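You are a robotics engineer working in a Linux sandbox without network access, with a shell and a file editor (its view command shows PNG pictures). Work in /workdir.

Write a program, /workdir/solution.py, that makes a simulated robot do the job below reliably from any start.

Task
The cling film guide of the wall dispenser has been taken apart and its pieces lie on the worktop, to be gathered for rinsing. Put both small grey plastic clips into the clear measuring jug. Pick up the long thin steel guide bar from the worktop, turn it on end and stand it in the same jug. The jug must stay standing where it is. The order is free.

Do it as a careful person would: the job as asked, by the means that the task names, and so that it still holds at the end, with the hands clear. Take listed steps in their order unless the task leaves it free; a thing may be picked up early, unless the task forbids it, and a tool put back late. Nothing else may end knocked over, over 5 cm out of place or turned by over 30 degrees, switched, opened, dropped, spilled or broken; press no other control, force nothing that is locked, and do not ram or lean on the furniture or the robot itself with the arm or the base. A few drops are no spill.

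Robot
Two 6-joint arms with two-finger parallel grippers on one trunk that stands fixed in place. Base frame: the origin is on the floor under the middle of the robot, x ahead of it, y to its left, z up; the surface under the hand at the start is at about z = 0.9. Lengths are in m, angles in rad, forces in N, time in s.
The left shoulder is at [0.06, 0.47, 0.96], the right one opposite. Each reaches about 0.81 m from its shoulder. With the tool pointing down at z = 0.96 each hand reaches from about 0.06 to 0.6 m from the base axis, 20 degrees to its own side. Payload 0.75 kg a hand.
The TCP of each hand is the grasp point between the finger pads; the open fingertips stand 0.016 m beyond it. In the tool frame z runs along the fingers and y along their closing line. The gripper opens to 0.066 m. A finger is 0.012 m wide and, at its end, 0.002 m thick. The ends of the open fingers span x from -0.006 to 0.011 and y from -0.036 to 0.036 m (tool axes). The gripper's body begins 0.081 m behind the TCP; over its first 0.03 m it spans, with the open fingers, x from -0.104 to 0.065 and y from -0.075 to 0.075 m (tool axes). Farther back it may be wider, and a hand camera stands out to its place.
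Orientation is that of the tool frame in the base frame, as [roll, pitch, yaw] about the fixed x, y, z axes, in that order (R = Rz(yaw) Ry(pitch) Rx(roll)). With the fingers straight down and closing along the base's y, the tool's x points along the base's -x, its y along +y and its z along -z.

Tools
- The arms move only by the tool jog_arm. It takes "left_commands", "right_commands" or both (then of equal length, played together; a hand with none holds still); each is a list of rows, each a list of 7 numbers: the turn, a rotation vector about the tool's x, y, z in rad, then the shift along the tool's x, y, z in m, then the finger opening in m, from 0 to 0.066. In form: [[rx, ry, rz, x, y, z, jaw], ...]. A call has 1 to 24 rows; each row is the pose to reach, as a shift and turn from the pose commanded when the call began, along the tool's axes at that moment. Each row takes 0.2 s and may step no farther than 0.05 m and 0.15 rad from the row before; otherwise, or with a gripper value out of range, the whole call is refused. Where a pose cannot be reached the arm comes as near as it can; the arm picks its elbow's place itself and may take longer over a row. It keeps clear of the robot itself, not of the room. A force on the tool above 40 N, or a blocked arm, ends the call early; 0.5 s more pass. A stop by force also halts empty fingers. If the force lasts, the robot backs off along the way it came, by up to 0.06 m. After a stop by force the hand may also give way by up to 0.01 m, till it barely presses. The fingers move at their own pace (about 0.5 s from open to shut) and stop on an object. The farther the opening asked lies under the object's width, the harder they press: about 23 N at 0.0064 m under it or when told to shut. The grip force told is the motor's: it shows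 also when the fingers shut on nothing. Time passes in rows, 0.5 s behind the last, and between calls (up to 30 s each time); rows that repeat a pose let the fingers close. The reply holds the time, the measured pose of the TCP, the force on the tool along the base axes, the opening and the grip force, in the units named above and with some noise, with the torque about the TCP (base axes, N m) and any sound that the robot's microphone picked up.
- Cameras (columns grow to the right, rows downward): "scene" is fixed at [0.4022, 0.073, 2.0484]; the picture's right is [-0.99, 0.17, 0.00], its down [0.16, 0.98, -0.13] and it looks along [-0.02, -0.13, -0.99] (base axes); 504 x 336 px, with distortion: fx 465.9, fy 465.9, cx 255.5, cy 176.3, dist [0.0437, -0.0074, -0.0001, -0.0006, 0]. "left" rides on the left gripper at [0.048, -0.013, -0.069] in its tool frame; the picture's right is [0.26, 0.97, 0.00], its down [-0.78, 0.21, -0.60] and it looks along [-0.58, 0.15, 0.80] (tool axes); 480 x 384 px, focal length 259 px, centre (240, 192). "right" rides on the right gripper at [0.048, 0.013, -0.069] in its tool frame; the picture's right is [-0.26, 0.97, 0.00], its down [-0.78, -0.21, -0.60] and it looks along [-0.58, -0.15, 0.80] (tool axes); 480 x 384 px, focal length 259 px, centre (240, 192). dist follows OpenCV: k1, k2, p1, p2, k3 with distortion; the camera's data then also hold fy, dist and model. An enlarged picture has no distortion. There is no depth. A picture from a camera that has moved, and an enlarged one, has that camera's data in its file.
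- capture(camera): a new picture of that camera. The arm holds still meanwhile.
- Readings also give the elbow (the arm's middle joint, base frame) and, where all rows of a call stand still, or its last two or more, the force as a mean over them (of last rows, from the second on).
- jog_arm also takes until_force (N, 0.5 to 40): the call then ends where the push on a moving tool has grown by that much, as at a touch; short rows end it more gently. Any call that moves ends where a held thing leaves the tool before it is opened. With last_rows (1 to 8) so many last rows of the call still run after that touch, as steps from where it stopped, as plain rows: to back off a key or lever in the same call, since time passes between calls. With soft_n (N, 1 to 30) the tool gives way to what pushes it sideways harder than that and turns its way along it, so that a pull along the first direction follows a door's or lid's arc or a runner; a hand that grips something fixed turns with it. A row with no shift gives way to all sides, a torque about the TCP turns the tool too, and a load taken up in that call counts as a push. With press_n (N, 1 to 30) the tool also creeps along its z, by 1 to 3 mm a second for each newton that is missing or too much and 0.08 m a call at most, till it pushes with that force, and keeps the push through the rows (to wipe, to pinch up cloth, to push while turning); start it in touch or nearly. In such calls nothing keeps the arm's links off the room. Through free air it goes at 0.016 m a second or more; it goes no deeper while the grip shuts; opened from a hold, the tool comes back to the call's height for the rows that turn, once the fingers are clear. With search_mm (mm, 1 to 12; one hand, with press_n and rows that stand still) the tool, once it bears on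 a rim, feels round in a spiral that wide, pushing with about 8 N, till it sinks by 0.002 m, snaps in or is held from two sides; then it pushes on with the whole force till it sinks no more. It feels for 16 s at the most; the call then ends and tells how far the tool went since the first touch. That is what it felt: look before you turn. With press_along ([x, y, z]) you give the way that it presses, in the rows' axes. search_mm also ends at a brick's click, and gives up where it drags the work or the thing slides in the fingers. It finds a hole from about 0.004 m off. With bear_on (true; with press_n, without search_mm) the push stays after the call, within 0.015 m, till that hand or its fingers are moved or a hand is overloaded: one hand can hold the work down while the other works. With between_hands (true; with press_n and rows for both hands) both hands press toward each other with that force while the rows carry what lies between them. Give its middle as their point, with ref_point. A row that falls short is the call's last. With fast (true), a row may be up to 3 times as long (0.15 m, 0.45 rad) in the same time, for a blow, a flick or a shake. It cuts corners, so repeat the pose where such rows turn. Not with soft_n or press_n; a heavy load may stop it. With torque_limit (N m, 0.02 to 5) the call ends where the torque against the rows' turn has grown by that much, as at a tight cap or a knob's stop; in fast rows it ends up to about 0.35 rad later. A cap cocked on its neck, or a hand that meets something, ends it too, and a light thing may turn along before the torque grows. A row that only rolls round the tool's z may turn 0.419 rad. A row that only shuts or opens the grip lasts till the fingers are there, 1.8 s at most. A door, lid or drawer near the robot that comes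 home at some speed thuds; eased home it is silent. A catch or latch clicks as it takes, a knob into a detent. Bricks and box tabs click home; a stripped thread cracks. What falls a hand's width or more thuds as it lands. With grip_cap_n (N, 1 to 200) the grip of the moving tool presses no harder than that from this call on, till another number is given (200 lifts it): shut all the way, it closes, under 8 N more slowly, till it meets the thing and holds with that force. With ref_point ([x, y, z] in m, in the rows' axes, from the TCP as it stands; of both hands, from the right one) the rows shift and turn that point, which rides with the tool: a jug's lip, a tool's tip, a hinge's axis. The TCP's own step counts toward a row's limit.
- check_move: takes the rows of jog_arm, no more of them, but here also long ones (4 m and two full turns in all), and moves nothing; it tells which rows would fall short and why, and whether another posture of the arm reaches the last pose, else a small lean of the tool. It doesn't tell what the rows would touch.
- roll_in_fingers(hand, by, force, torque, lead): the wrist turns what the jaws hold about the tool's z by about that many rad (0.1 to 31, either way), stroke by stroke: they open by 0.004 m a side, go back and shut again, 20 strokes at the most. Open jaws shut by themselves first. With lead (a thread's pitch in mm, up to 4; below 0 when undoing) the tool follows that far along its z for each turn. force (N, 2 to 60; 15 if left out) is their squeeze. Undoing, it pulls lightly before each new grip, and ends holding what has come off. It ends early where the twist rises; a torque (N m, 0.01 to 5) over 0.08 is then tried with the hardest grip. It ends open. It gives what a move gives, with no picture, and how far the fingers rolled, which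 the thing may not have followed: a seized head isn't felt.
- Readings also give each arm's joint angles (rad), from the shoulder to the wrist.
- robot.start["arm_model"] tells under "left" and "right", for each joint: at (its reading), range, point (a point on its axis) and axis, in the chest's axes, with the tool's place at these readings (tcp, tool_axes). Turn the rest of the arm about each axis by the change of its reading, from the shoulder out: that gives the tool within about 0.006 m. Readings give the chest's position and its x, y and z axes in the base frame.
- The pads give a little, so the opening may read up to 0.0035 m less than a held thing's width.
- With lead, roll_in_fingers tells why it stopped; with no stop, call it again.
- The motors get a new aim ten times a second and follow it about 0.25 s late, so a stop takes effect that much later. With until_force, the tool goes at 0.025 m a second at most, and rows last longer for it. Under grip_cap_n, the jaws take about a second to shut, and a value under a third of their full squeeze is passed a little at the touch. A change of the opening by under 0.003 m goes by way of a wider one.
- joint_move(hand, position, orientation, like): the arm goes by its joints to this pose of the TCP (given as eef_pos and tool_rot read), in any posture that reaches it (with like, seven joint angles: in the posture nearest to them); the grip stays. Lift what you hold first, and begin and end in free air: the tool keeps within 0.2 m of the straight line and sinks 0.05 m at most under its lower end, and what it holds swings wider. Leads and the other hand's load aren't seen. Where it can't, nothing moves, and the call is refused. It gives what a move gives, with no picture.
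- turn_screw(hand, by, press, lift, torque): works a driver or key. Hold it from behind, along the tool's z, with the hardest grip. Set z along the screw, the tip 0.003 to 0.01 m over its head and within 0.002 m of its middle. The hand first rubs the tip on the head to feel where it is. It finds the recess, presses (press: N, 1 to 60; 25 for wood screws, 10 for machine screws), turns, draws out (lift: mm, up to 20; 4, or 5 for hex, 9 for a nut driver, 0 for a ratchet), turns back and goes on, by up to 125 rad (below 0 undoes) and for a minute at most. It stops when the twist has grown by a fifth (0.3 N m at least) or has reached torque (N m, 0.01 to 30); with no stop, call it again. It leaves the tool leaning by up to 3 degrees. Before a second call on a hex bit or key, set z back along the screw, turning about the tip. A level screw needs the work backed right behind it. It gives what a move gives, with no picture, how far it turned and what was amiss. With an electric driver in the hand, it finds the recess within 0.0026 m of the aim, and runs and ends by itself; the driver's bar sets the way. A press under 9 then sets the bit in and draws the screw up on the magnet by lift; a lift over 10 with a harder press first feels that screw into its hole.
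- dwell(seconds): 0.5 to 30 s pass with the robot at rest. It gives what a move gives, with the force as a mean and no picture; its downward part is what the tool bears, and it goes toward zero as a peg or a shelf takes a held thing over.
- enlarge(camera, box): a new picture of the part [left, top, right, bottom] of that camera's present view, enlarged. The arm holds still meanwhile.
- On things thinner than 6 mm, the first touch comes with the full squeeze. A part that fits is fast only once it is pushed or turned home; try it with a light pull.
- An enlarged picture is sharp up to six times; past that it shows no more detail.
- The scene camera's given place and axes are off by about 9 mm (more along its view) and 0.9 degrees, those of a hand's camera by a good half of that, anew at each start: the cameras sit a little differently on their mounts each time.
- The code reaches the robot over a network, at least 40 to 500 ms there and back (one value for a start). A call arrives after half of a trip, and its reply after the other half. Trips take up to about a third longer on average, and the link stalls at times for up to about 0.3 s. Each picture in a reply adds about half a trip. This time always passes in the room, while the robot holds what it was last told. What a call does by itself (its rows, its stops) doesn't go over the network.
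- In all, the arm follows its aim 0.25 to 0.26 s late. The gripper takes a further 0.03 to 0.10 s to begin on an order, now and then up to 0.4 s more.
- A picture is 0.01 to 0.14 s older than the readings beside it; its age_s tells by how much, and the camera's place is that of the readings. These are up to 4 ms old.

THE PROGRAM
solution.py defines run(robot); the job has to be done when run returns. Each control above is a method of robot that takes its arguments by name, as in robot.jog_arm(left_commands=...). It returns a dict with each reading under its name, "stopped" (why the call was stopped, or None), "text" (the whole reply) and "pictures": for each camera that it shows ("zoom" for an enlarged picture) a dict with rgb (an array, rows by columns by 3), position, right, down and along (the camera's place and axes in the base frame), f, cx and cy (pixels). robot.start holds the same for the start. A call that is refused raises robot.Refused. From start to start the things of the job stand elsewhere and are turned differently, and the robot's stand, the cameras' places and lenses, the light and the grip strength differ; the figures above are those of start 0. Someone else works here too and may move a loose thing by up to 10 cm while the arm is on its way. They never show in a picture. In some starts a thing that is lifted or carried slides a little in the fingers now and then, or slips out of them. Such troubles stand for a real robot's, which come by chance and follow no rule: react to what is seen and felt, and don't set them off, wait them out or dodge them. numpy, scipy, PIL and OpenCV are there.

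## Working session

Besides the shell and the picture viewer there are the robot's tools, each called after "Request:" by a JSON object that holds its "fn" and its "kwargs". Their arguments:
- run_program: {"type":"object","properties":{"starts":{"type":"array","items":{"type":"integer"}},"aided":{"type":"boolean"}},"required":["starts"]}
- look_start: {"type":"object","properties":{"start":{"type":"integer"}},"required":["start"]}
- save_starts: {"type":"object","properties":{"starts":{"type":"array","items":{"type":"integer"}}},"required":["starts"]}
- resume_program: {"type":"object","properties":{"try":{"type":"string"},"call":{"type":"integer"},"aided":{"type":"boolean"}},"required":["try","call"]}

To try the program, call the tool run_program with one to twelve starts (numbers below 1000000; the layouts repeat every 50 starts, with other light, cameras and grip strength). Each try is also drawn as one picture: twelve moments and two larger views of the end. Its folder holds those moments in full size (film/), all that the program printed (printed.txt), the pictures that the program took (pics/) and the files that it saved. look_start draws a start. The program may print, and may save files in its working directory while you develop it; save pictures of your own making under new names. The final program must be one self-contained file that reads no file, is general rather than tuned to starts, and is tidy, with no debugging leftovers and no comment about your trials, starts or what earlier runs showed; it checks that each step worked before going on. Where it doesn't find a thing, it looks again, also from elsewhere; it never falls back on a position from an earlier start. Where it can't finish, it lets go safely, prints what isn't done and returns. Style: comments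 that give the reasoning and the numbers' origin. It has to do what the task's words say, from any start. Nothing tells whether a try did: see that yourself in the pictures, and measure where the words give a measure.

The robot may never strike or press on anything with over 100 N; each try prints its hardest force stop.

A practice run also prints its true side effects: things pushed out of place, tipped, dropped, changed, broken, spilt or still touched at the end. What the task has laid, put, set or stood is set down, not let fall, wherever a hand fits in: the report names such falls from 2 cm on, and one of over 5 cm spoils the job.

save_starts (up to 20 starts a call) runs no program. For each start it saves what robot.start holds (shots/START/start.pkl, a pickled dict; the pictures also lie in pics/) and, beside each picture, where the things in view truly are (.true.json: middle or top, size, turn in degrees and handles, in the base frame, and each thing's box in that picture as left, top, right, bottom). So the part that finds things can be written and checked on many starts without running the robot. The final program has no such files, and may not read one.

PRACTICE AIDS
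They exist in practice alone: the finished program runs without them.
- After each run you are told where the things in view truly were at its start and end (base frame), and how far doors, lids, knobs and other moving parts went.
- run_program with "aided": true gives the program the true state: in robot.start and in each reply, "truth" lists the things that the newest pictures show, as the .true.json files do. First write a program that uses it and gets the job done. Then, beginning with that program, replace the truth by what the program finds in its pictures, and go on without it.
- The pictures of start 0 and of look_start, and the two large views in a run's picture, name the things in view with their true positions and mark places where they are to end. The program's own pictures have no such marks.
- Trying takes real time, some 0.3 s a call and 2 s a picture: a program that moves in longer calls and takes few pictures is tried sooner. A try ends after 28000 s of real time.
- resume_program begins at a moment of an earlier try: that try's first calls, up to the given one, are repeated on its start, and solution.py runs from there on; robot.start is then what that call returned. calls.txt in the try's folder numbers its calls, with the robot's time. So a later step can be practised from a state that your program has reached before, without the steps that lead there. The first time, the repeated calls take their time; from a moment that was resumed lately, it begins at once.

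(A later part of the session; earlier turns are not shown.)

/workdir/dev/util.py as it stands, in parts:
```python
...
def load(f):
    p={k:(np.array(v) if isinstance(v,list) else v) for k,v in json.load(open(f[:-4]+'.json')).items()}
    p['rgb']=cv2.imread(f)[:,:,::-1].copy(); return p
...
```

```bash
cd /workdir && cat src/50_job.py; cat dev/harness.py; cat dev/ed.py dev/n.sh dev/build.sh
```

```text
# ---------------------------------------------------------------- the job

class Job:
    """Looks, picks the next step, does it, and looks again."""

    ROUNDS = 16                             # three steps are needed; the rest is for setbacks
    TRIES = 4                               # for a thing at one place

    def __init__(self, robot):
        self.robot, self.overhead, self.room = robot, Overhead(robot), Room()
        self.arms = [Arm(robot, "left"), Arm(robot, "right")]
        self.clips, self.bar = [], None     # what lies on the worktop
        self.in_jug = 0                     # clips seen in the jug
        self.dropped_in = 0                 # clips let go there
        self.before_bar = None              # the last chart in which the bar still lay
        self.bar_lifts = 0
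        self.bar_in_jug = False             # seen standing there
        self.tried = []                     # (place, arm, grasp) of every try so far
        self.searches = 0

    def work(self):
        for _ in range(self.ROUNDS):
            try:
                self.survey()
                if not self.step():
                    return
            except (Setback, self.robot.Refused) as trouble:
                print("setback:", trouble)
                self.recover()
        self.survey()

    def undone(self):
        """What is left of the job, by the newest survey."""
        left = [] if self.room.jug else ["the jug was not found"]
        if self.in_jug < 2:
            left.append("%d of the 2 clips seen in the jug" % self.in_jug)
        return left + ([] if self.bar_in_jug else ["the bar is not seen standing in the jug"])

    # ---- looking

    def survey(self):
        """Find everything anew, with both arms out of the way."""
        room, chart = self.room, self.overhead.chart()
        room.eye, room.clutter, room.jug = chart.eye, chart.clutter(), chart.jug()
        self.clips, self.bar, self.bar_in_jug = chart.clips(), chart.bar(), False
        if room.jug is None:
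            self.search(lambda: room.jug is not None)
        if room.jug is not None:
            # From above, the standing bar passes for a lying one, but for its ends and its place.
            lies = self.bar and sum(chart.bar_ends(self.bar)) == 2 and self.bar.gap(room.jug.foot) > JUG_FOOT / 2
            if lies or not self.bar_lifts:
                room.standing = None
            else:
                seen = chart.leaning_bar(room.jug, self.before_bar)
                self.bar_in_jug, room.standing = seen is not None, seen or room.standing
            if room.standing is None:
                self.before_bar, self.in_jug = chart, chart.clips_in(room.jug)
            else:                           # the bar may hide a clip
                self.bar, self.in_jug = None, max(self.in_jug, chart.clips_in(room.jug))
        self.take_stock()

    def take_stock(self):
        room = self.room
        if room.jug is not None:
            self.clips = [clip for clip in self.clips
                          if np.linalg.norm(level(clip.middle - room.jug.foot)) > JUG_FOOT]
        room.lying = self.clips + ([self.bar] if self.bar else [])
        room.front = min([room.front] + [thing.middle[0] for thing in room.lying])

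    def search(self, found):
        """Look over the worktop with the hands' cameras, until `found` says that it is enough."""
        self.searches += 1
        for arm in self.arms:
            for ahead, lean in ((0.2, 0), (0.36, 10), (0.46, 28)):
                if found():
                    break
                place = np.array([ahead, 0.45 * arm.shoulder[1], RIM + 0.11])
                goal = arm.solve((place, frame(turn(1, -lean * DEG) @ -UP, -heading(0))))
                if goal is None:
                    continue
                arm.swing(route(arm, goal, self.room))
                chart = arm.chart(*AREA)
                self.room.jug = self.room.jug or chart.jug()
                self.bar = self.bar or (None if self.room.standing else chart.bar())
                # From this far off, the hand's camera errs by up to 0.04 m.
                self.clips += [clip for clip in chart.clips() if all(
                    np.linalg.norm(clip.middle - known.middle) > 0.04 for known in self.clips)]
                self.take_stock()
            self.go_home(arm)

    def sight(self, arm, thing, within):
        """The thing as the hand's camera now sees it; it must be about where it was."""
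        near = thing.middle + thing.axis * arm.grasp.offset
        chart = arm.chart(near - 0.14, near + 0.14)
        if thing.length == BAR_LENGTH:
            seen = chart.bar_near(thing, near)
        else:
            seen = min(chart.clips(), key=lambda clip: np.linalg.norm(clip.middle - near), default=None)
        if seen is None or np.linalg.norm(seen.middle + thing.axis * arm.grasp.offset - near) > within:
            raise Setback("the %s hand does not find the thing where it lay" % arm.name)
        if max(seen.axis[2], thing.axis[2]) > 0.5:          # on end, it has no direction
            return Rod(seen.middle, thing.axis, seen.length, seen.radius)
        if abs(seen.axis @ thing.axis) < np.cos(30 * DEG):
            raise Setback("the thing under the %s hand has been turned" % arm.name)
        return Rod(seen.middle, seen.axis * np.sign(seen.axis @ thing.axis), seen.length, seen.radius)

    def jug_moved(self, also=()):
        """Look at the jug again, and note its new place if it has one.  Also returns the chart."""
        jug = self.room.jug
        ring = jug.foot + circle(JUG_RING, 0.0)
        chart = self.overhead.chart(np.vstack([ring, *also]))
        seen = chart.jug()
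        if seen is None:
            if chart.read(chart.open, ring).mean() > 0.6:   # else the hand hides it
                raise Setback("the jug is no longer where it stood")
            return False, chart
        if np.linalg.norm(seen.foot - jug.foot) < 0.006:
            return False, chart
        self.room.jug = seen
        return True, chart

    # ---- choosing

    def step(self):
        """Do the next thing; False if there is nothing more that can be done."""
        if self.room.jug is None:
            return False
        if min(self.in_jug, self.dropped_in) < 2:
            if self.in_jug < 2 and not self.wanted_clips() and self.searches < 2:
                self.search(self.wanted_clips)
            if self.fetch_clip():
                return True
        if self.room.standing is None:
            if self.bar is None:
                self.search(lambda: self.bar is not None)
            return self.bar is not None and len(self.tries(self.bar)) < self.TRIES and self.fetch_bar()
        return False

    def tries(self, thing):
        return [(arm, grasp) for place, arm, grasp in self.tried if np.linalg.norm(place - thing.middle) < 0.015]

    def reluctance(self, thing, arm, grasp):
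        """Extra cost for what has been tried on a thing at this place before: try another way."""
        return sum(2 + 2 * (a is arm and abs(np.sin(g.yaw - grasp.yaw)) < 0.5) for a, g in self.tries(thing))

    def wanted_clips(self):
        """As many of the surest clips as the jug still lacks."""
        hopeful = [clip for clip in self.clips if len(self.tries(clip)) < self.TRIES]
        return hopeful[:2 - min(self.in_jug, self.dropped_in, 2)]

    def fetch_clip(self):
        """Bring a clip to the jug, or to the other arm if that gets much lower into the jug."""
        releases = {arm: clip_release(arm, self.room) for arm in self.arms}
        able = sorted((arm for arm in self.arms if releases[arm]), key=lambda arm: releases[arm][0])
        options = []
        for clip, arm in product(self.wanted_clips(), self.arms):
            for grasp in clip_grasps(arm, clip, self.room):
                cost = grasp.cost + self.reluctance(clip, arm, grasp)
                if arm in able:
                    options.append((cost + releases[arm][0], clip, arm, grasp, False))
                if able and arm is not able[0]:
                    options.append((cost + releases[able[0]][0] + 7, clip, arm, grasp, True))
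        for _, clip, arm, grasp, relay in sorted(options, key=lambda option: option[0])[:20]:
            place = resting_place(arm, grasp, clip, self.room, able[:1]) if relay else None
            if relay and place is None:
                continue
            self.take(arm, grasp, clip)
            self.lay_down(arm, place) if relay else self.put_in_jug(arm)
            self.go_home(arm)
            return True
        return False

    def fetch_bar(self):
        """Stand the bar in the jug; if no grasp allows that, lay it where both arms reach it."""
        bar, room, options = self.bar, self.room, []
        grasps = [(arm, grasp) for arm in self.arms for grasp in bar_grasps(arm, bar, room)[:12]]
        for arm, grasp in grasps:
            pose = grasp.pose(bar)
            plan = bar_stand(arm, upright(bar.in_tool(pose)), room, arm.solve(pose))
            if plan:
                options.append((grasp.cost + plan[0] + self.reluctance(bar, arm, grasp), arm, grasp))
        if options:
            _, arm, grasp = min(options, key=lambda option: option[0])
            self.take(arm, grasp, bar)
            self.stand_in_jug(arm)
            self.go_home(arm)
            return True
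        for arm, grasp in grasps:
            place = resting_place(arm, grasp, bar, room)
            if place is not None:
                self.take(arm, grasp, bar)
                self.lay_down(arm, place)
                self.go_home(arm)
                return True
        return False

    # ---- handling

    def take(self, arm, grasp, thing):
        """Pick a thing up.  It is looked at from afar, from close by and with the fingers down,
        since it may be moved at any time, and the arm's own errors change on the way."""
        self.tried.append((thing.middle, arm, grasp))
        arm.grasp, arm.jaw, known = grasp, JAW_OPEN, thing  # wide open, the fingers hide least
        arm.swing(route(arm, arm.solve(grasp.way_in(thing)[0]), self.room))
        thing, arm.jaw = self.sight(arm, thing, 0.05), grasp.jaw
        room_to_spare = (grasp.jaw - 2 * thing.radius) / 2 if abs(np.sin(grasp.yaw)) < 0.5 else 0.006
        for _ in range(4):
            way = grasp.way_in(thing)
            if arm.solve_all(way, 0.004) is None:
                raise Setback("the thing lies just out of the %s arm's reach" % arm.name)
            arm.settle(way[1])
            thing = self.sight(arm, thing, 0.03)
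            if not self.lined_up(arm, thing, 0.5 * room_to_spare):
                continue
            arm.touch_down(grasp.pose(thing)[0][2] - 0.015)
            thing = self.sight(arm, thing, 0.03)
            if self.lined_up(arm, thing, 0.7 * room_to_spare):
                break
            arm.line(shifted(arm.pose, 0.02 * UP))
        else:
            raise Setback("the %s hand could not line up with the thing" % arm.name)
        if thing.length == BAR_LENGTH:
            self.check_bar_ends(known)
        arm.line(shifted(arm.pose, 0.0015 * UP))            # the tips are not to scrape
        arm.grip(0.0)
        if arm.width < 0.005:
            raise Setback("the %s hand closed on nothing" % arm.name)
        arm.load = thing.in_tool(grasp.pose(thing))
        self.room.lying.remove(known)
        self.bar_lifts += known is self.bar
        arm.settle(grasp.way_in(thing)[0], 0.01, 0.5)

    @staticmethod
    def lined_up(arm, thing, across):
        """Whether the thing is between the fingers, and along the pads to half their width."""
        goal, (place, axes) = arm.grasp.pose(thing), arm.pose
        off = level(goal[0] - place) @ axes
        along = 0.02 if thing.length == BAR_LENGTH else 0.006
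        return (abs(off[1]) < across and np.hypot(off[0], off[2]) < along
                and np.linalg.norm(turn_between(axes, goal[1])) < (4 if along > 0.01 else 12) * DEG)

    def check_bar_ends(self, bar):
        """The hand's camera can't tell if the bar was pushed along its own line; the scene camera can."""
        if not all(self.overhead.chart(np.array(bar.ends())).bar_ends(bar)) and len(self.tries(bar)) < 2:
            raise Setback("the bar has been moved")

    def lay_down(self, arm, place):
        way = arm.grasp.way_in(place)
        arm.swing(route(arm, arm.solve(way[0]), self.room), 0.8)
        arm.settle(shifted(way[2], 0.018 * UP), 0.004, 0.6)
        if not arm.touch_down(way[2][0][2] - 0.02):
            raise Setback("the %s hand did not feel the worktop" % arm.name)
        arm.load = None
        arm.grip(arm.grasp.jaw)
        arm.settle(way[0], 0.01, 0.6)

    def put_in_jug(self, arm):
        """Let the clip go in the jug's mouth, as low as the fingers get."""
        self.jug_moved()
        for _ in range(3):
            plan = clip_release(arm, self.room)
            if plan is None:
                break
            _, over, release = plan
            arm.swing(route(arm, arm.solve(over), self.room))
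            arm.settle(over, 0.004)
            if self.jug_moved()[0]:
                continue
            arm.settle(release, 0.003, 0.4)
            if self.jug_moved()[0]:
                arm.line(over, 0.6)
                continue
            arm.load = None
            arm.grip(arm.width + 0.012)
            self.dropped_in += 1
            arm.settle(over, 0.008, 0.6)
            return
        raise Setback("the %s hand can't bring the clip to the jug" % arm.name)

    def stand_in_jug(self, arm):
        """Turn the bar on end over the jug, lower it until it bears on the floor, and let go."""
        room, arm.load = self.room, upright(arm.load)
        self.jug_moved()
        for _ in range(3):
            plan = bar_stand(arm, arm.load, room, arm.joints)
            if plan is None:
                break
            way = self.aim_bar(arm, *plan[1:])
            if way is None:
                continue
            arm.settle(way[0], 0.004, 0.6)
            if self.jug_moved()[0]:
                continue
            arm.line(way[1], 0.6)
            arm.settle(way[2], 0.004, 0.5)
            arm.settle(shifted(way[3], 0.025 * UP), 0.004, 0.4)
            # The bar's foot may be some 0.02 m higher than reckoned, or come to rest on a clip.
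            if not arm.touch_down(way[3][0][2] - 0.035):
                raise Setback("the bar did not meet the jug's floor")
            room.standing, arm.load = arm.load.carried(arm.pose), None
            arm.grip(0.018)                 # it first slides to its rest between the fingers
            arm.grip(0.045)
            arm.line(backed_off(arm.pose), 0.3)
            return
        raise Setback("the %s hand can't bring the bar to the jug" % arm.name)

    def aim_bar(self, arm, azimuth, spin):
        """Show the bar's foot to the scene camera; returns the way down, or None if the jug moved.

        A few degrees of error in the wrist, or a slip in the fingers, put the foot centimetres
        off.  So it is looked at, with the same camera that saw the jug, and the bar in the hand is
        from then on reckoned as it was seen.  If the foot is not found, the bar is laid down and
        taken afresh; the second time it goes in by the arm's readings alone.
        """
        room, failed, seen = self.room, [], False
        for _ in range(4):
            pose = showing_pose(arm, bar_way(room.jug, arm.load, azimuth, spin)[0], room, self.before_bar, failed)
            if arm.solve(pose) is None:
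                return None
            if np.linalg.norm(turn_between(arm.pose[1], pose[1])) > 20 * DEG:
                arm.swing(route(arm, arm.solve(pose), room), 0.8)
            arm.settle(pose, 0.006, 0.6)
            bar = arm.load.carried(arm.pose)
            moved, chart = self.jug_moved([bar.ends()[0] + circle(0.08, 0.0)])
            if moved:
                return None
            foot = chart.held_foot(bar, room.jug, self.before_bar)
            if foot is None:
                failed.append(pose)
                continue
            # Two thirds of the error are put down to a turn about the grip, one to a shift.
            off, seen = foot - bar.ends()[0], True
            axis = unit(placed(PAD, arm.pose) + off / 3 - foot)
            arm.load = Rod(foot + axis * BAR_LENGTH / 2, axis, BAR_LENGTH, BAR_RADIUS).in_tool(arm.pose)
            if np.linalg.norm(off) < 0.012:
                break
        if not seen and self.bar_lifts < 2:
            raise Setback("the bar's foot is not where it should be")
        way = bar_way(room.jug, arm.load, azimuth, spin)
        return None if arm.solve_all(way, 0.004) is None else way

    def go_home(self, arm):
        if np.abs(arm.joints - arm.home).max() > 0.1:
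            arm.swing(route(arm, arm.home, self.room))
        if arm.jaw != JAW_OPEN:
            arm.grip(JAW_OPEN)

    def recover(self):
        """After a setback: lay down what a hand holds, back out and take the arms out of the way."""
        for arm in self.arms:
            for move in (self.back_out, self.unload, self.go_home):
                try:
                    move(arm)
                except (Setback, self.robot.Refused) as trouble:
                    print("setback:", trouble)

    def back_out(self, arm):
        if np.abs(arm.joints - arm.home).max() < 0.1:
            return
        if arm.load is None:
            if arm.jaw < 0.025:
                arm.grip(0.03)
            if arm.pose[0][2] < CLUTTER or self.room.gap(placed(hand_points(arm.jaw), arm.pose)) < 0.03 \
                    or arm.grasp and arm.grasp.offset:
                arm.line(backed_off(arm.pose), 0.4)
            return
        points = arm.load.carried(arm.pose).points()
        over_jug = np.linalg.norm((points - self.room.jug.foot)[:, :2], axis=1).min() < JUG_RIM
        rise = (RIM + 0.04 if over_jug else CLUTTER + 0.02) - points[:, 2].min()
        if rise > 0:
            arm.line(shifted(arm.pose, rise * UP), 0.5)

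    def unload(self, arm):
        if arm.load is not None:
            place = resting_place(arm, arm.grasp, arm.load, self.room)
            if place is None:
                raise Setback("no free place for what the %s hand holds" % arm.name)
            self.lay_down(arm, place)


def run(robot):
    job = Job(robot)
    try:
        job.work()
    except (Setback, robot.Refused) as trouble:
        print("setback:", trouble)
        job.recover()
    left = job.undone()
    print("not done: " + "; ".join(left) if left else "done: both clips and the bar are in the jug")


# ================= development harness =================
import pickle, traceback, time as _time
class Log:
    def __init__(s,robot):
        s.r=robot; s.start=robot.start; s.Refused=robot.Refused; s.log=[('start',{},s.strip(robot.start),'')]; s.tag=''; s.truth=list(robot.start.get('truth') or [])
    def strip(s,r):
        d=dict(r); d['pictures']={c:{k:v for k,v in p.items() if k!='rgb'} for c,p in r.get('pictures',{}).items()}; return d
    def __getattr__(s,n):
        f=getattr(s.r,n)
        def g(**k):
            r=f(**k); s.log.append((n,k,s.strip(r),s.tag))
            if r.get('pictures') and (n=='capture' or k['box'][:2]==[0,0] and k['box'][2]>400): s.truth=r.get('truth') or []
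            if r['stopped']: note('  STOP',r['stopped'])
            for l in r['text'].split('\n'):
                if 'heard' in l or 'out of reach' in l: note('  !',l[:100])
            return r
        return g
NOTES=[]; STATE=[]; LOG=None
def note(*a): NOTES.append('%3d '%len(LOG.log)+' '.join(str(x) for x in a))
def _mm(v): return np.round(1000*np.array(v)).astype(int).tolist()
def _parse(T):
    jug=bar=None; clips=[]
    for o in T:
        y=np.radians(o.get('yaw',0)); c=np.array(o['centre']); t=np.radians(o.get('tilt') or 0)
        if o['name']=='measuring jug': jug=Jug(c-0.0137*heading(y),[y])
        if o['name']=='guide bar': bar=Rod(c,heading(y)*abs(np.cos(t))+UP*abs(np.sin(t)),BAR_LENGTH,BAR_RADIUS)
        if o['name']=='film clip': clips.append(clip_at(c+0.0038*heading(y-np.pi/2),y))
    return jug,bar,clips
def _wrap(cls,name,after=None,tag=True,before=None):
    f=getattr(cls,name)
    def g(self,*a,**k):
        old=LOG.tag; n0=len(LOG.log)
        if tag: LOG.tag=name
        if before: before(self,*a)
        try: r=f(self,*a,**k)
        except Setback as e:
            if tag: note(name,'SETBACK',e)
            if name=='sight': STATE.append(('sight',n0,len(LOG.log),dict(thing=vars(a[1]),offset=a[0].grasp.offset,mounts=list(a[0].mounts),pose=a[0].pose,seen=None)))
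            raise
        finally: LOG.tag=old
        if after: after(self,r,n0,*a)
        return r
    setattr(cls,name,g)
def _survey(j,r,n0):
    tj,tb,tc=_parse(LOG.truth); R=j.room; STATE.append(('survey',n0,len(LOG.log),{}))
    note('SURVEY jug',R.jug and _mm(R.jug.foot)[:2],R.jug and tj and _mm(R.jug.foot-tj.foot)[:2],'bar',j.bar and _mm(j.bar.middle)[:2],j.bar and tb and _mm(j.bar.middle-tb.middle)[:2],'clips',[_mm(c.middle)[:2] for c in j.clips],'true',[_mm(c.middle) for c in tc],'in',j.in_jug,'standing',R.standing is not None)
def _sight(j,r,n0,arm,thing,w):
    STATE.append(('sight',n0,len(LOG.log),dict(thing=vars(thing),offset=arm.grasp.offset,mounts=list(arm.mounts),pose=arm.pose,seen=vars(r))))
    g=arm.grasp.pose(r); note('  sight shift',_mm(r.middle-thing.middle)[:2],'off(tool)',_mm(level(g[0]-arm.pose[0])@arm.pose[1])[:2],'h',_mm(arm.pose[0]-g[0])[2],'ang %.0f'%np.degrees(np.linalg.norm(turn_between(arm.pose[1],g[1]))))
def _foot(ch,r,n0,bar,*e):
    STATE.append(('foot',n0,len(LOG.log),dict(bar=vars(bar),foot=r))); tj,tb,_=_parse(LOG.truth); s=''
    if tb and tj:
        u=max((tb.axis,tb.axis*[-1,-1,1]),key=lambda u:u@bar.axis); tf=tb.middle-u*BAR_LENGTH/2; jf=JOB.room.jug.foot
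        s='true off %s'%_mm(tf-tj.foot-(bar.ends()[0]-jf))
    note('  foot seen off',None if r is None else _mm(r-bar.ends()[0])[:2],s)
def _touch(arm,r,n0,lowest):
    note('  touch',r,'over lowest',_mm(arm.pose[0][2]-lowest))
    if arm.load is not None and arm.load.length>0.1 and LOG.start.get('truth'):
        LOG.enlarge(camera='scene',box=[0,0,504,336]); tj,tb,_=_parse(LOG.truth); bar=arm.load.carried(arm.pose)
        if tb and tj:
            u=max((tb.axis,tb.axis*[-1,-1,1]),key=lambda u:u@bar.axis); tf=tb.middle-u*BAR_LENGTH/2-tj.foot; sd=unit(level(u)); rim=tf+u*(0.145-tf[2])/u[2]
            note('  AT FLOOR foot(side,lat,z)',_mm([tf@sd,tf@np.cross(UP,sd),tf[2]]),'rim r',_mm(np.linalg.norm(rim[:2])),'lean %.0f'%np.degrees(np.arccos(u[2])))
def _over(j,r,n0,*a):
    STATE.append(('jug',n0,len(LOG.log),dict(foot=j.room.jug.foot)))
    if r[0]: note('  JUG MOVED',_mm(j.room.jug.foot))
    if EXTRA and not a:
        for arm in j.arms:
            if arm.load is not None and np.linalg.norm(level(arm.pose[0]-j.room.jug.foot))<0.04:
                LOG.tag='handjug'; n0=len(LOG.log); LOG.capture(camera=arm.name); STATE.append(('handjug',n0,n0+1,dict(mounts=list(arm.mounts),pose=arm.pose,foot=j.room.jug.foot)))
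EXTRA=False
_wrap(Job,'survey',_survey); _wrap(Job,'sight',_sight); _wrap(Chart,'held_foot',_foot,False); _wrap(Arm,'touch_down',_touch,False); _wrap(Job,'jug_moved',_over)
_wrap(Job,'take',lambda j,r,n,a,g,t:note('  width',a.width),before=lambda j,a,g,t:note('TAKE','bar' if t.length>0.1 else 'clip',a.name,_mm(t.middle)[:2],np.round(np.degrees([g.yaw,g.pitch,g.roll])),g.offset,round(g.jaw,3),'cost %.1f'%g.cost))
for _n in('lay_down','put_in_jug','stand_in_jug','search','recover'): _wrap(Job,_n,before=lambda j,*a,_n=_n:note(_n.upper()))
_wrap(Job,'check_bar_ends',lambda j,r,n0,b:STATE.append(('ends',n0,len(LOG.log),dict(bar=vars(b)))))
_init=Job.__init__
def _newinit(self,robot):
    global JOB; JOB=self; _init(self,robot)
Job.__init__=_newinit
_run=run
def run(robot):
    global LOG
    LOG=Log(robot); del NOTES[:]; del STATE[:]
    try: _run(LOG)
    except Exception: note(traceback.format_exc()); raise
    finally:
        pickle.dump(LOG.log,open('log.pkl','wb')); pickle.dump(STATE,open('state.pkl','wb')); open('notes.txt','w').write('\n'.join(NOTES)+'\n')
def sub(f,a,b):
    s=open(f).read(); assert s.count(a)==1,(f,a,s.count(a)); open(f,'w').write(s.replace(a,b))
def between(f,a,b,new):
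    s=open(f).read(); i=s.index(a); j=s.index(b,i+1); open(f,'w').write(s[:i]+new+s[j:])
H,V,A,P,J=['/workdir/src/'+n for n in('00_head.py','10_vision.py','20_arm.py','40_plan.py','50_job.py')]
#!/bin/bash
for d in runs/$1_start*; do echo "=== $d"; cut -c1-170 $d/notes.txt | grep -v "sight shift\|touch True\|width 0.01[25]\|thud\|PUT_IN\|STAND_IN\|take SETB\|RECOVER" | grep -v "${2:-SURVEY}"; done
#!/bin/bash
cd /workdir; cat src/[0-9]*.py > dev/clean.py
if [ "$1" = final ]; then cp dev/clean.py solution.py; else cat dev/clean.py dev/harness.py > solution.py; fi
python -c "import ast;ast.parse(open('solution.py').read())" && wc -l solution.py
```

```bash
cd /workdir && ls runs | tail -20; cat runs/014_start15/notes.txt; cat dev/calls.py; ls runs/014_start15 runs/014_start15/film; cat dev/lib.py
```

```text
012_start0
012_start1
012_start2
012_start3
012_start4
012_start6
013_start0
013_start1
013_start2
013_start5
013_start7
013_start8
014_start10
014_start11
014_start12
014_start13
014_start14
014_start15
014_start16
014_start9
  8 SURVEY jug [571, -111] [28, -5] bar [421, -12] [33, -5] clips [[346, -61], [296, -84], [156, 540]] true [[316, -54, 907], [265, -79, 907]] in 0 standing False
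  8 TAKE clip right [346, -61] [180.   0.   0.] 0.0 0.038 cost 0.1
 10   sight shift [-27, 7] off(tool) [-8, 28] h 97 ang 6
 15   sight shift [-1, -1] off(tool) [1, 0] h 29 ang 3
 19   touch True over lowest 16
 20   sight shift [0, 1] off(tool) [3, 1] h 1 ang 4
 24   width 0.0152
 24 PUT_IN_JUG
 36   ! heard: thud
 48 SURVEY jug [571, -111] [28, -5] bar [421, -12] [33, -5] clips [[296, -84], [156, 540]] true [[513, -123, 912], [265, -79, 907]] in 1 standing False
 48 TAKE clip right [296, -84] [180.   0.   0.] 0.0 0.038 cost 0.1
 50   sight shift [-27, 6] off(tool) [-23, 17] h 101 ang 5
 54   sight shift [-1, -1] off(tool) [1, 1] h 29 ang 0
 58   touch True over lowest 16
 59   sight shift [0, 0] off(tool) [1, 2] h 1 ang 3
 63   width 0.0156
 63 PUT_IN_JUG
 76   ! heard: thud
 88 SURVEY jug [571, -112] [28, -6] bar [421, -12] [33, -5] clips [[156, 539]] true [[512, -119, 912], [550, -130, 912]] in 2 standing False
 88 TAKE bar right [421, -12] [180.  15.   8.] -0.03 0.038 cost 2.1
 90   sight shift [-26, 1] off(tool) [-24, 14] h 101 ang 4
 93   sight shift [-3, 0] off(tool) [1, 3] h 29 ang 1
 96   touch True over lowest 20
 97   sight shift [2, 0] off(tool) [1, -1] h 5 ang 4
102   sight shift [-2, 0] off(tool) [0, 5] h 31 ang 4
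105   sight shift [-1, 0] off(tool) [-1, 1] h 31 ang 1
109   touch True over lowest 21
110   sight shift [-1, 0] off(tool) [1, 2] h 6 ang 3
118   width 0.0129
118 STAND_IN_JUG
128   foot seen off [54, -10] true off [60, -9, 7]
135   foot seen off [3, 1] true off [4, 1, 11]
148   touch True over lowest 19
149   AT FLOOR foot(side,lat,z) [-12, 7, 2] rim r 15 lean 10
162 SURVEY jug [560, -110] [28, -6] bar None None clips [[155, 540]] true [[505, -125, 912], [545, -125, 912]] in 2 standing True
import pickle,sys,numpy as np
L=pickle.load(open(f'runs/{sys.argv[1]}/log.pkl','rb')); a,b=int(sys.argv[2]),int(sys.argv[3])
for i,(n,k,r,tag) in list(enumerate(L))[a:b]:
    if n=='jog_arm':
        h='left' if 'left_commands' in k else 'right'; rows=k[h+'_commands']
        print(i,h[0],len(rows),np.round(np.array(rows[-1][3:])*1000,1).tolist(),r[h+'_eef_pos'],r[h+'_ft_force'],r[h+'_gripper_width'],(r['stopped'] or '')[:110],[l[:90] for l in r['text'].split('\n') if 'heard' in l or 'reach' in l] or '')
    else: print(i,n,tag)
runs/014_start15:
calls.txt
film
film.png
log.pkl
notes.txt
pics
printed.txt
solution.py
state.pkl

runs/014_start15/film:
00_0s.png
01_24s.png
02_36s.png
03_52s.png
04_69s.png
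05_88s.png
06_99s.png
07_122s.png
08_136s.png
09_160s.png
10_178s.png
11_207s.png
import sys,time; sys.path.insert(0,'/workdir/dev')
from util import *; from mont import montage
for f in sorted(glob.glob('/workdir/src/[0-9]*.py')): exec(compile(open(f).read(),f,'exec'))
def parse(T):
    jug=bar=None; clips=[]
    for o in T:
        y=np.radians(o.get('yaw',0)); c=np.array(o['centre'])
        if o['name']=='measuring jug': jug=Jug(c-0.0137*heading(y),[y])
        if o['name']=='guide bar': bar=bar_at(c,y)
        if o['name']=='film clip': clips.append(clip_at(c+0.0038*heading(y-np.pi/2),y))
    return jug,bar,clips
def dang(a,b,p=180): return (np.degrees(a-b)+p/2)%p-p/2
def mm(v): return np.round(1000*np.array(v)).astype(int).tolist()
RUNS=['010_start1','010_start2','010_start3','007_start4','010_start6','010_start7','010_start9','007_start10']
def old_chart(run):
    L,P=run_pics(run); V=[View(pickle.load(open('shots/%s/start.pkl'%run.split('start')[1],'rb'))['pictures']['scene'])]; T={}
    for i,t,p,r,l in P:
        if t=='survey':
            V.append(View(p))
            for o in r['truth']: T[o['name'],tuple(o['centre'])]=o
    return Chart(V,(0.14,-0.56),(0.9,0.56)),parse(T.values())
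def report(ch,T):
    jug,bar,clips=T; j=ch.jug(); s,m,y=ch.band(np.arange(0,180,1.5)*DEG,BAR_LENGTH,2.0,2,ch.seen); C=ch.clips()
    out='jug '+(str(mm(j.foot-jug.foot)[:2])+' h %s n%d'%(np.round([dang(j.handles,jug.handles[0],360).min(),dang(j.handles,jug.handles[0],360).max()]),len(j.handles)) if j and jug else 'NONE')
    out+=' bar %.2f %s %.1f'%(s,mm(m-bar.middle)[:2],dang(y,bearing(bar.axis))) if bar else ' nobar %.2f'%s
    for c in C:
        t=min(clips,key=lambda k:np.linalg.norm(k.middle-c.middle)); out+=' clip %s %.0f'%(mm(c.middle-t.middle)[:2],dang(bearing(c.axis),bearing(t.axis)))
    return out+('' if len(C)==len(clips) else '  <<<<< %d of %d'%(len(C),len(clips)))
def states(run):
    L,P=run_pics(run); S=pickle.load(open(f'/workdir/runs/{run}/state.pkl','rb'))
    return [(k,a,b,d,[x for x in P if a<=x[0]<b]) for k,a,b,d in S],L,P
def scene_chart(pics):
    V=[View(p[2]) for p in pics if 'zoom' in p[2]['file']]
    return Chart(V,*AREA)
def featim(ch,b,mask=None):
    im=np.stack([128+ch.blue[b]*700,128+(ch.green[b]*1500 if mask is None else mask[b]*100),200+ch.shade[b]*200],-1).clip(0,255).astype('u1')
    return im[::-1,::-1].copy()
def box(ch,p,r):
    a,b=ch.pixels(p).astype(int); return slice(max(0,a-r),a+r),slice(max(0,b-r),b+r)
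```

```bash
cd /workdir && cat dev/v11.py; echo ------; cat dev/v18.py; echo -----; cat dev/v15.py; echo ----; cat dev/sights.py; echo; cat dev/p2.py
```

```text
exec(open('dev/lib.py').read())
ims=[]
for run in sys.argv[1:]:
    S,L,P=states(run)
    for k,a,b,d,pics in S:
        if k!='survey': continue
        ch=scene_chart(pics); j=ch.jug()
        if j is None: continue
        bx=box(ch,j.foot,60)
        V=[View(p[2]) for p in pics if 'zoom' in p[2]['file']]
        s,m,y=ch.band(np.arange(0,180,1.5)*DEG,BAR_LENGTH,2.0,2,ch.seen)
        print(run,a,'barscore %.2f'%s,mm(m),(ch.clip_mask() & ch.covered(j.foot + circle(JUG_FOOT, 0.01))).sum())
        raw=None
        for v in V[1:]:
            part,seen=v.flat(ch.corner,ch.seen.shape)
            if seen[bx].all(): raw=(np.exp(part[bx])-6).clip(0,255).astype('u1')[::-1,::-1,::-1]
        if raw is None: raw=np.zeros((120,120,3),'u1')
        ims.append(np.vstack([raw,featim(ch,bx,ch.clip_mask())]))
montage(ims,6,'dev/m.png',1.5)
------
exec(open('dev/sights.py').read().split("if __name__")[0])
rows=[]
for run in sorted(os.path.basename(r) for p in sys.argv[1:] for r in glob.glob('runs/%s*'%p)):
    S,L,P=states(run)
    for k,a,b,d,pics in S:
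        if k=='sight' and d['thing']['length']<0.1:
            ch,near=sight_chart(d,pics[0]); parts,n=ndimage.label(ch.clip_mask()); best=None
            for i in range(1,n+1):
                pts=ch.spot(np.argwhere(parts==i))
                if len(pts)>100 and np.linalg.norm(pts.mean(0)-near)<0.05:
                    c,m=ch.fit_clip(pts); best=(len(pts),m,c)
            ang=np.degrees(np.arccos(unit(ch.eye-near)[2]))
            if best: rows.append((ang,best[0],best[1]*1000,run,b,d['seen'] is None,best[2].axis[2]))
R=np.array([r[:3] for r in rows])
for lo,hi in((0,25),(25,35),(35,45),(45,55),(55,90)):
    m=(R[:,0]>=lo)&(R[:,0]<hi)
    if m.any(): print(lo,hi,m.sum(),'area',np.percentile(R[m,1],[0,50,100]),'misfit',np.percentile(R[m,2],[50,90,100]).round(1))
for r in rows:
    if r[2]>2.2 or r[5] or r[6]>0.5: print('%.0f %d %.1f'%r[:3],*r[3:])
-----
exec(open('dev/lib.py').read())
for run in sys.argv[1:]:
    S,L,P=states(run); sv=[x for x in S if x[0]=='survey']; t=[i for i,l in enumerate(L) if l[3]=='stand_in_jug']
    if not t: continue
    B=scene_chart([x for x in sv if x[1]<t[0]][-1][4]); N=scene_chart([x for x in sv if x[1]>t[-1]][0][4]); j=N.jug()
    t0=time.time(); b=N.bar(); t1=time.time(); lb=N.leaning_bar(j,B); t2=time.time()
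    print(run,'lying',b and (mm(b.middle),N.bar_ends(b),round(b.gap(j.foot),3)),'leaning',lb and (mm(lb.middle),),'in',N.clips_in(j),'%.1f %.1f'%(t1-t0,t2-t1))
----
exec(open('dev/lib.py').read())
def sight_chart(d,pic):
    v=View(pic[2]); pose=d['pose']
    if d['mounts']: v.eye+=pose[1]@np.median(d['mounts'],axis=0)
    t=d['thing']; near=t['middle']+t['axis']*d['offset']; return Chart([v],near-0.14,near+0.14),near
if __name__=='__main__':
  ims=[];lab=[]
  for spec in sys.argv[1:]:
    run,*idx=spec.split(':'); S,L,P=states(run)
    for k,a,b,d,pics in S:
        if k=='sight' and (str(b) in idx if idx else d['seen'] is None):
            ch,near=sight_chart(d,pics[0]); im=cv2.resize(pics[0][2]['rgb'][:,:,::-1],(350,280)); print(run,b,[mm(c.middle-near) for c in ch.clips()],'mount',mm(np.median(d['mounts'],axis=0)) if d['mounts'] else None)
            ims.append(np.hstack([im,featim(ch,(slice(None),slice(None)),ch.clip_mask())*np.where(ch.open,1,0.5)[::-1,::-1,None]]).astype('u1')); lab.append(run[1:]+' %d'%b)
  montage(ims,2,'dev/m.png',1.1,lab)

exec(open('dev/lib.py').read())
class R: pass
for s in range(40):
    r=R(); r.start=pickle.load(open('shots/%d/start.pkl'%s,'rb')); T=json.load(open(f'shots/{s}/pics/000_scene.true.json')); T=T if isinstance(T,list) else T['things']
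    arms=[Arm(r,n) for n in('left','right')]; room=Room(); room.jug,bar,clips=parse(T); room.lying=clips+[bar]; room.eye=r.start['pictures']['scene']['position']
    room.front=min(p[0] for t in room.lying for p in t.points()); t0=time.time()
    rel=[clip_release(a,room) for a in arms]; t1=time.time()
    out='%2d rel %s'%(s,[None if x is None else mm((x[2][0]+x[2][1]@PAD)[2]-RIM) for x in rel])
    for c in clips:
        G=[clip_grasps(a,c,room) for a in arms]; out+=' clip %s'%[round(float(g[0].cost),1) if g else None for g in G]
    t2=time.time(); o=[]
    for a in arms:
        best=None
        for g in bar_grasps(a,bar,room)[:8]:
            st=bar_stand(a,upright(bar.in_tool(g.pose(bar))),room,a.solve(g.pose(bar)))
            if st and(best is None or g.cost+st[0]<sum(best)): best=round(float(g.cost),1),round(float(st[0]),1)
        o.append(best)
    print(out,'bar',o,'t %.1f %.1f %.1f'%(t1-t0,t2-t1,time.time()-t2) if s<3 else '')
```

```bash
cd /workdir && python dev/calls.py 014_start15 118 165; cat runs/014_start15/printed.txt; python - <<'E'
import pickle
L=pickle.load(open('runs/014_start15/log.pkl','rb'))
for i,(n,k,r,t) in enumerate(L):
    if i>118 and r.get('truth'):
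        for o in r['truth']:
            if o['name'] in('measuring jug','guide bar'): print(i,n,{a:o[a] for a in o if a in('name','centre','yaw','tilt')})
E
```

```text
118 enlarge jug_moved
119 enlarge jug_moved
120 r 24 [61.4, -122.8, -316.6, 0.0] [0.4562, -0.2104, 1.3267] [3.7, 6.5, 7.4] 0.0129  
121 r 4 [-13.2, -11.8, 10.1, 0.0] [0.4602, -0.198, 1.3264] [-1.0, 2.7, 4.9] 0.0129  
122 r 2 [-26.4, -10.4, 11.0, 0.0] [0.4721, -0.185, 1.3022] [1.5, -0.7, 4.1] 0.0129  
123 enlarge jug_moved
124 enlarge jug_moved
125 enlarge jug_moved
126 enlarge jug_moved
127 enlarge jug_moved
128 r 5 [17.1, -9.8, -21.3, 0.0] [0.4531, -0.1748, 1.3014] [-0.2, -3.8, -8.8] 0.0129  
129 r 1 [12.9, 3.4, -6.6, 0.0] [0.4514, -0.1755, 1.3081] [2.3, 2.7, -7.1] 0.0129  
130 r 1 [7.8, 3.3, -4.5, 0.0] [0.447, -0.1804, 1.3178] [3.1, 3.6, -3.9] 0.0129  
131 enlarge jug_moved
132 enlarge jug_moved
133 enlarge jug_moved
134 enlarge jug_moved
135 r 6 [9.2, -34.3, 55.4, 0.0] [0.4848, -0.1406, 1.3415] [-10.4, -12.1, -13.6] 0.0129  
136 r 1 [-12.9, -2.4, 9.1, 0.0] [0.4902, -0.1351, 1.3319] [-2.9, -4.7, -0.8] 0.0129  
137 r 1 [-5.6, -0.3, 2.9, 0.0] [0.4928, -0.1337, 1.3267] [-2.9, -3.6, -1.7] 0.0129  
138 enlarge jug_moved
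139 enlarge jug_moved
140 r 7 [-85.7, 9.3, 13.2, 0.0] [0.4995, -0.1273, 1.2196] [11.0, 15.1, 5.0] 0.0129  
141 r 5 [-47.3, 8.0, 16.8, 0.0] [0.505, -0.1327, 1.1834] [3.2, 5.5, 4.3] 0.0129  
142 r 1 [-10.8, -0.8, 4.4, 0.0] [0.5055, -0.1325, 1.1789] [-2.5, -0.5, 2.3] 0.0129  
143 r 1 [-7.3, -1.2, 3.5, 0.0] [0.5077, -0.1304, 1.1689] [-4.5, -6.1, -0.7] 0.0129  
144 r 1 [-12.2, 0.2, 2.4, 0.0] [0.5086, -0.1295, 1.1592] [2.5, -0.2, 5.4] 0.0129  
145 r 8 [0.0, 0.0, 0.0, 0.0] [0.5086, -0.1291, 1.1347] [2.7, -0.4, 4.6] 0.0129  
146 r 8 [0.0, 0.0, 0.0, 0.0] [0.5084, -0.1291, 1.1154] [2.8, 1.5, 8.2] 0.0129  
147 r 8 [0.0, 0.0, 0.0, 0.0] [0.5083, -0.1289, 1.1154] [0.0, 0.3, 7.4] 0.0129  
148 enlarge stand_in_jug
149 r 3 [0.0, 0.0, 0.0, 18.0] [0.5082, -0.1281, 1.1155] [2.1, 2.3, 1.5] 0.0178  
150 r 3 [0.0, 0.0, 0.0, 45.0] [0.5082, -0.1279, 1.1158] [3.4, 2.6, 1.4] 0.0446  
151 r 11 [9.8, -1.1, -86.4, 45.0] [0.4311, -0.1462, 1.1194] [10.3, 10.7, -1.2] 0.0446  
152 r 24 [20.1, 305.8, -177.2, 45.0] [0.3374, -0.4896, 1.1382] [2.1, 1.8, -7.6] 0.0446  
153 r 8 [23.0, 21.6, -31.5, 45.0] [0.2932, -0.4749, 1.161] [-7.4, 0.6, -9.9] 0.0446  
154 r 3 [0.0, 0.0, 0.0, 66.0] [0.294, -0.4749, 1.161] [-5.6, 0.4, -7.3] 0.0658  
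155 enlarge survey
156 enlarge survey
157 enlarge survey
158 enlarge survey
159 enlarge survey
160 enlarge survey
161 enlarge survey
done: both clips and the bar are in the jug
119 enlarge {'name': 'measuring jug', 'centre': [0.557, -0.105, 0.972], 'yaw': 7.0, 'tilt': 0}
119 enlarge {'name': 'guide bar', 'centre': [0.379, -0.028, 0.993], 'yaw': -88.0, 'tilt': 2}
120 jog_arm {'name': 'measuring jug', 'centre': [0.557, -0.105, 0.972], 'yaw': 7.0, 'tilt': 0}
120 jog_arm {'name': 'guide bar', 'centre': [0.483, -0.199, 1.3], 'yaw': -131.0, 'tilt': 107}
121 jog_arm {'name': 'measuring jug', 'centre': [0.557, -0.105, 0.972], 'yaw': 7.0, 'tilt': 0}
121 jog_arm {'name': 'guide bar', 'centre': [0.49, -0.192, 1.301], 'yaw': -164.0, 'tilt': 115}
122 jog_arm {'name': 'measuring jug', 'centre': [0.557, -0.105, 0.972], 'yaw': 7.0, 'tilt': 0}
122 jog_arm {'name': 'guide bar', 'centre': [0.501, -0.181, 1.276], 'yaw': -170.0, 'tilt': 114}
123 enlarge {'name': 'measuring jug', 'centre': [0.557, -0.105, 0.972], 'yaw': 7.0, 'tilt': 0}
123 enlarge {'name': 'guide bar', 'centre': [0.502, -0.181, 1.275], 'yaw': -171.0, 'tilt': 114}
124 enlarge {'name': 'measuring jug', 'centre': [0.557, -0.105, 0.972], 'yaw': 7.0, 'tilt': 0}
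124 enlarge {'name': 'guide bar', 'centre': [0.502, -0.18, 1.274], 'yaw': -171.0, 'tilt': 113}
125 enlarge {'name': 'measuring jug', 'centre': [0.557, -0.105, 0.972], 'yaw': 7.0, 'tilt': 0}
125 enlarge {'name': 'guide bar', 'centre': [0.502, -0.18, 1.274], 'yaw': -171.0, 'tilt': 113}
126 enlarge {'name': 'measuring jug', 'centre': [0.557, -0.105, 0.972], 'yaw': 7.0, 'tilt': 0}
126 enlarge {'name': 'guide bar', 'centre': [0.502, -0.18, 1.274], 'yaw': -171.0, 'tilt': 113}
127 enlarge {'name': 'measuring jug', 'centre': [0.557, -0.105, 0.972], 'yaw': 7.0, 'tilt': 0}
127 enlarge {'name': 'guide bar', 'centre': [0.502, -0.18, 1.274], 'yaw': -171.0, 'tilt': 113}
128 jog_arm {'name': 'measuring jug', 'centre': [0.557, -0.105, 0.972], 'yaw': 7.0, 'tilt': 0}
128 jog_arm {'name': 'guide bar', 'centre': [0.477, -0.17, 1.27], 'yaw': -163.0, 'tilt': 104}
129 jog_arm {'name': 'measuring jug', 'centre': [0.557, -0.105, 0.972], 'yaw': 7.0, 'tilt': 0}
129 jog_arm {'name': 'guide bar', 'centre': [0.475, -0.171, 1.277], 'yaw': -161.0, 'tilt': 104}
130 jog_arm {'name': 'measuring jug', 'centre': [0.557, -0.105, 0.972], 'yaw': 7.0, 'tilt': 0}
130 jog_arm {'name': 'guide bar', 'centre': [0.471, -0.174, 1.287], 'yaw': -157.0, 'tilt': 105}
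131 enlarge {'name': 'measuring jug', 'centre': [0.557, -0.105, 0.972], 'yaw': 7.0, 'tilt': 0}
131 enlarge {'name': 'guide bar', 'centre': [0.472, -0.175, 1.288], 'yaw': -157.0, 'tilt': 105}
132 enlarge {'name': 'measuring jug', 'centre': [0.557, -0.105, 0.972], 'yaw': 7.0, 'tilt': 0}
132 enlarge {'name': 'guide bar', 'centre': [0.471, -0.175, 1.288], 'yaw': -157.0, 'tilt': 105}
133 enlarge {'name': 'measuring jug', 'centre': [0.557, -0.105, 0.972], 'yaw': 7.0, 'tilt': 0}
133 enlarge {'name': 'guide bar', 'centre': [0.471, -0.175, 1.288], 'yaw': -157.0, 'tilt': 105}
134 enlarge {'name': 'measuring jug', 'centre': [0.557, -0.105, 0.972], 'yaw': 7.0, 'tilt': 0}
134 enlarge {'name': 'guide bar', 'centre': [0.471, -0.175, 1.288], 'yaw': -157.0, 'tilt': 105}
135 jog_arm {'name': 'measuring jug', 'centre': [0.557, -0.105, 0.972], 'yaw': 7.0, 'tilt': 0}
135 jog_arm {'name': 'guide bar', 'centre': [0.507, -0.133, 1.311], 'yaw': -143.0, 'tilt': 102}
136 jog_arm {'name': 'measuring jug', 'centre': [0.557, -0.105, 0.972], 'yaw': 7.0, 'tilt': 0}
136 jog_arm {'name': 'guide bar', 'centre': [0.513, -0.128, 1.3], 'yaw': -144.0, 'tilt': 101}
137 jog_arm {'name': 'measuring jug', 'centre': [0.557, -0.105, 0.972], 'yaw': 7.0, 'tilt': 0}
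137 jog_arm {'name': 'guide bar', 'centre': [0.515, -0.127, 1.295], 'yaw': -145.0, 'tilt': 100}
138 enlarge {'name': 'measuring jug', 'centre': [0.557, -0.105, 0.972], 'yaw': 7.0, 'tilt': 0}
138 enlarge {'name': 'guide bar', 'centre': [0.515, -0.127, 1.294], 'yaw': -145.0, 'tilt': 100}
139 enlarge {'name': 'measuring jug', 'centre': [0.557, -0.105, 0.972], 'yaw': 7.0, 'tilt': 0}
139 enlarge {'name': 'guide bar', 'centre': [0.515, -0.127, 1.294], 'yaw': -145.0, 'tilt': 100}
140 jog_arm {'name': 'measuring jug', 'centre': [0.557, -0.105, 0.972], 'yaw': 7.0, 'tilt': 0}
140 jog_arm {'name': 'guide bar', 'centre': [0.521, -0.123, 1.187], 'yaw': -149.0, 'tilt': 99}
141 jog_arm {'name': 'measuring jug', 'centre': [0.557, -0.105, 0.972], 'yaw': 7.0, 'tilt': 0}
141 jog_arm {'name': 'guide bar', 'centre': [0.528, -0.127, 1.152], 'yaw': -144.0, 'tilt': 101}
142 jog_arm {'name': 'measuring jug', 'centre': [0.557, -0.105, 0.972], 'yaw': 7.0, 'tilt': 0}
142 jog_arm {'name': 'guide bar', 'centre': [0.529, -0.127, 1.147], 'yaw': -144.0, 'tilt': 101}
143 jog_arm {'name': 'measuring jug', 'centre': [0.557, -0.105, 0.972], 'yaw': 7.0, 'tilt': 0}
143 jog_arm {'name': 'guide bar', 'centre': [0.53, -0.125, 1.137], 'yaw': -145.0, 'tilt': 100}
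144 jog_arm {'name': 'measuring jug', 'centre': [0.557, -0.105, 0.972], 'yaw': 7.0, 'tilt': 0}
144 jog_arm {'name': 'guide bar', 'centre': [0.531, -0.124, 1.127], 'yaw': -145.0, 'tilt': 100}
145 jog_arm {'name': 'measuring jug', 'centre': [0.557, -0.105, 0.972], 'yaw': 7.0, 'tilt': 0}
145 jog_arm {'name': 'guide bar', 'centre': [0.532, -0.124, 1.103], 'yaw': -145.0, 'tilt': 100}
146 jog_arm {'name': 'measuring jug', 'centre': [0.557, -0.105, 0.972], 'yaw': 7.0, 'tilt': 0}
146 jog_arm {'name': 'guide bar', 'centre': [0.531, -0.124, 1.083], 'yaw': -144.0, 'tilt': 100}
147 jog_arm {'name': 'measuring jug', 'centre': [0.557, -0.105, 0.972], 'yaw': 7.0, 'tilt': 0}
147 jog_arm {'name': 'guide bar', 'centre': [0.531, -0.124, 1.083], 'yaw': -145.0, 'tilt': 100}
148 enlarge {'name': 'measuring jug', 'centre': [0.557, -0.105, 0.972], 'yaw': 7.0, 'tilt': 0}
148 enlarge {'name': 'guide bar', 'centre': [0.531, -0.124, 1.083], 'yaw': -145.0, 'tilt': 100}
149 jog_arm {'name': 'measuring jug', 'centre': [0.557, -0.105, 0.972], 'yaw': 7.0, 'tilt': 0}
149 jog_arm {'name': 'guide bar', 'centre': [0.494, -0.126, 1.061], 'yaw': -158.0, 'tilt': 122}
150 jog_arm {'name': 'measuring jug', 'centre': [0.557, -0.105, 0.972], 'yaw': 7.0, 'tilt': 0}
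150 jog_arm {'name': 'guide bar', 'centre': [0.494, -0.126, 1.061], 'yaw': -158.0, 'tilt': 122}
151 jog_arm {'name': 'measuring jug', 'centre': [0.555, -0.103, 0.972], 'yaw': 10.0, 'tilt': 0}
151 jog_arm {'name': 'guide bar', 'centre': [0.477, -0.118, 1.054], 'yaw': -161.0, 'tilt': 124}
152 jog_arm {'name': 'measuring jug', 'centre': [0.545, -0.099, 0.972], 'yaw': 23.0, 'tilt': 0}
152 jog_arm {'name': 'guide bar', 'centre': [0.497, -0.15, 1.058], 'yaw': -127.0, 'tilt': 123}
153 jog_arm {'name': 'measuring jug', 'centre': [0.545, -0.099, 0.972], 'yaw': 23.0, 'tilt': 0}
153 jog_arm {'name': 'guide bar', 'centre': [0.497, -0.15, 1.058], 'yaw': -127.0, 'tilt': 123}
154 jog_arm {'name': 'measuring jug', 'centre': [0.545, -0.099, 0.972], 'yaw': 23.0, 'tilt': 0}
154 jog_arm {'name': 'guide bar', 'centre': [0.497, -0.15, 1.058], 'yaw': -127.0, 'tilt': 123}
155 enlarge {'name': 'measuring jug', 'centre': [0.545, -0.099, 0.972], 'yaw': 23.0, 'tilt': 0}
155 enlarge {'name': 'guide bar', 'centre': [0.497, -0.15, 1.058], 'yaw': -127.0, 'tilt': 123}
156 enlarge {'name': 'measuring jug', 'centre': [0.545, -0.099, 0.972], 'yaw': 23.0, 'tilt': 0}
156 enlarge {'name': 'guide bar', 'centre': [0.497, -0.15, 1.058], 'yaw': -127.0, 'tilt': 123}
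157 enlarge {'name': 'measuring jug', 'centre': [0.545, -0.099, 0.972], 'yaw': 23.0, 'tilt': 0}
157 enlarge {'name': 'guide bar', 'centre': [0.497, -0.15, 1.058], 'yaw': -127.0, 'tilt': 123}
158 enlarge {'name': 'measuring jug', 'centre': [0.545, -0.099, 0.972], 'yaw': 23.0, 'tilt': 0}
158 enlarge {'name': 'guide bar', 'centre': [0.497, -0.15, 1.058], 'yaw': -127.0, 'tilt': 123}
159 enlarge {'name': 'measuring jug', 'centre': [0.545, -0.099, 0.972], 'yaw': 23.0, 'tilt': 0}
159 enlarge {'name': 'guide bar', 'centre': [0.497, -0.15, 1.058], 'yaw': -127.0, 'tilt': 123}
160 enlarge {'name': 'measuring jug', 'centre': [0.545, -0.099, 0.972], 'yaw': 23.0, 'tilt': 0}
160 enlarge {'name': 'guide bar', 'centre': [0.497, -0.15, 1.058], 'yaw': -127.0, 'tilt': 123}
161 enlarge {'name': 'measuring jug', 'centre': [0.545, -0.099, 0.972], 'yaw': 23.0, 'tilt': 0}
161 enlarge {'name': 'guide bar', 'centre': [0.497, -0.15, 1.058], 'yaw': -127.0, 'tilt': 123}
```

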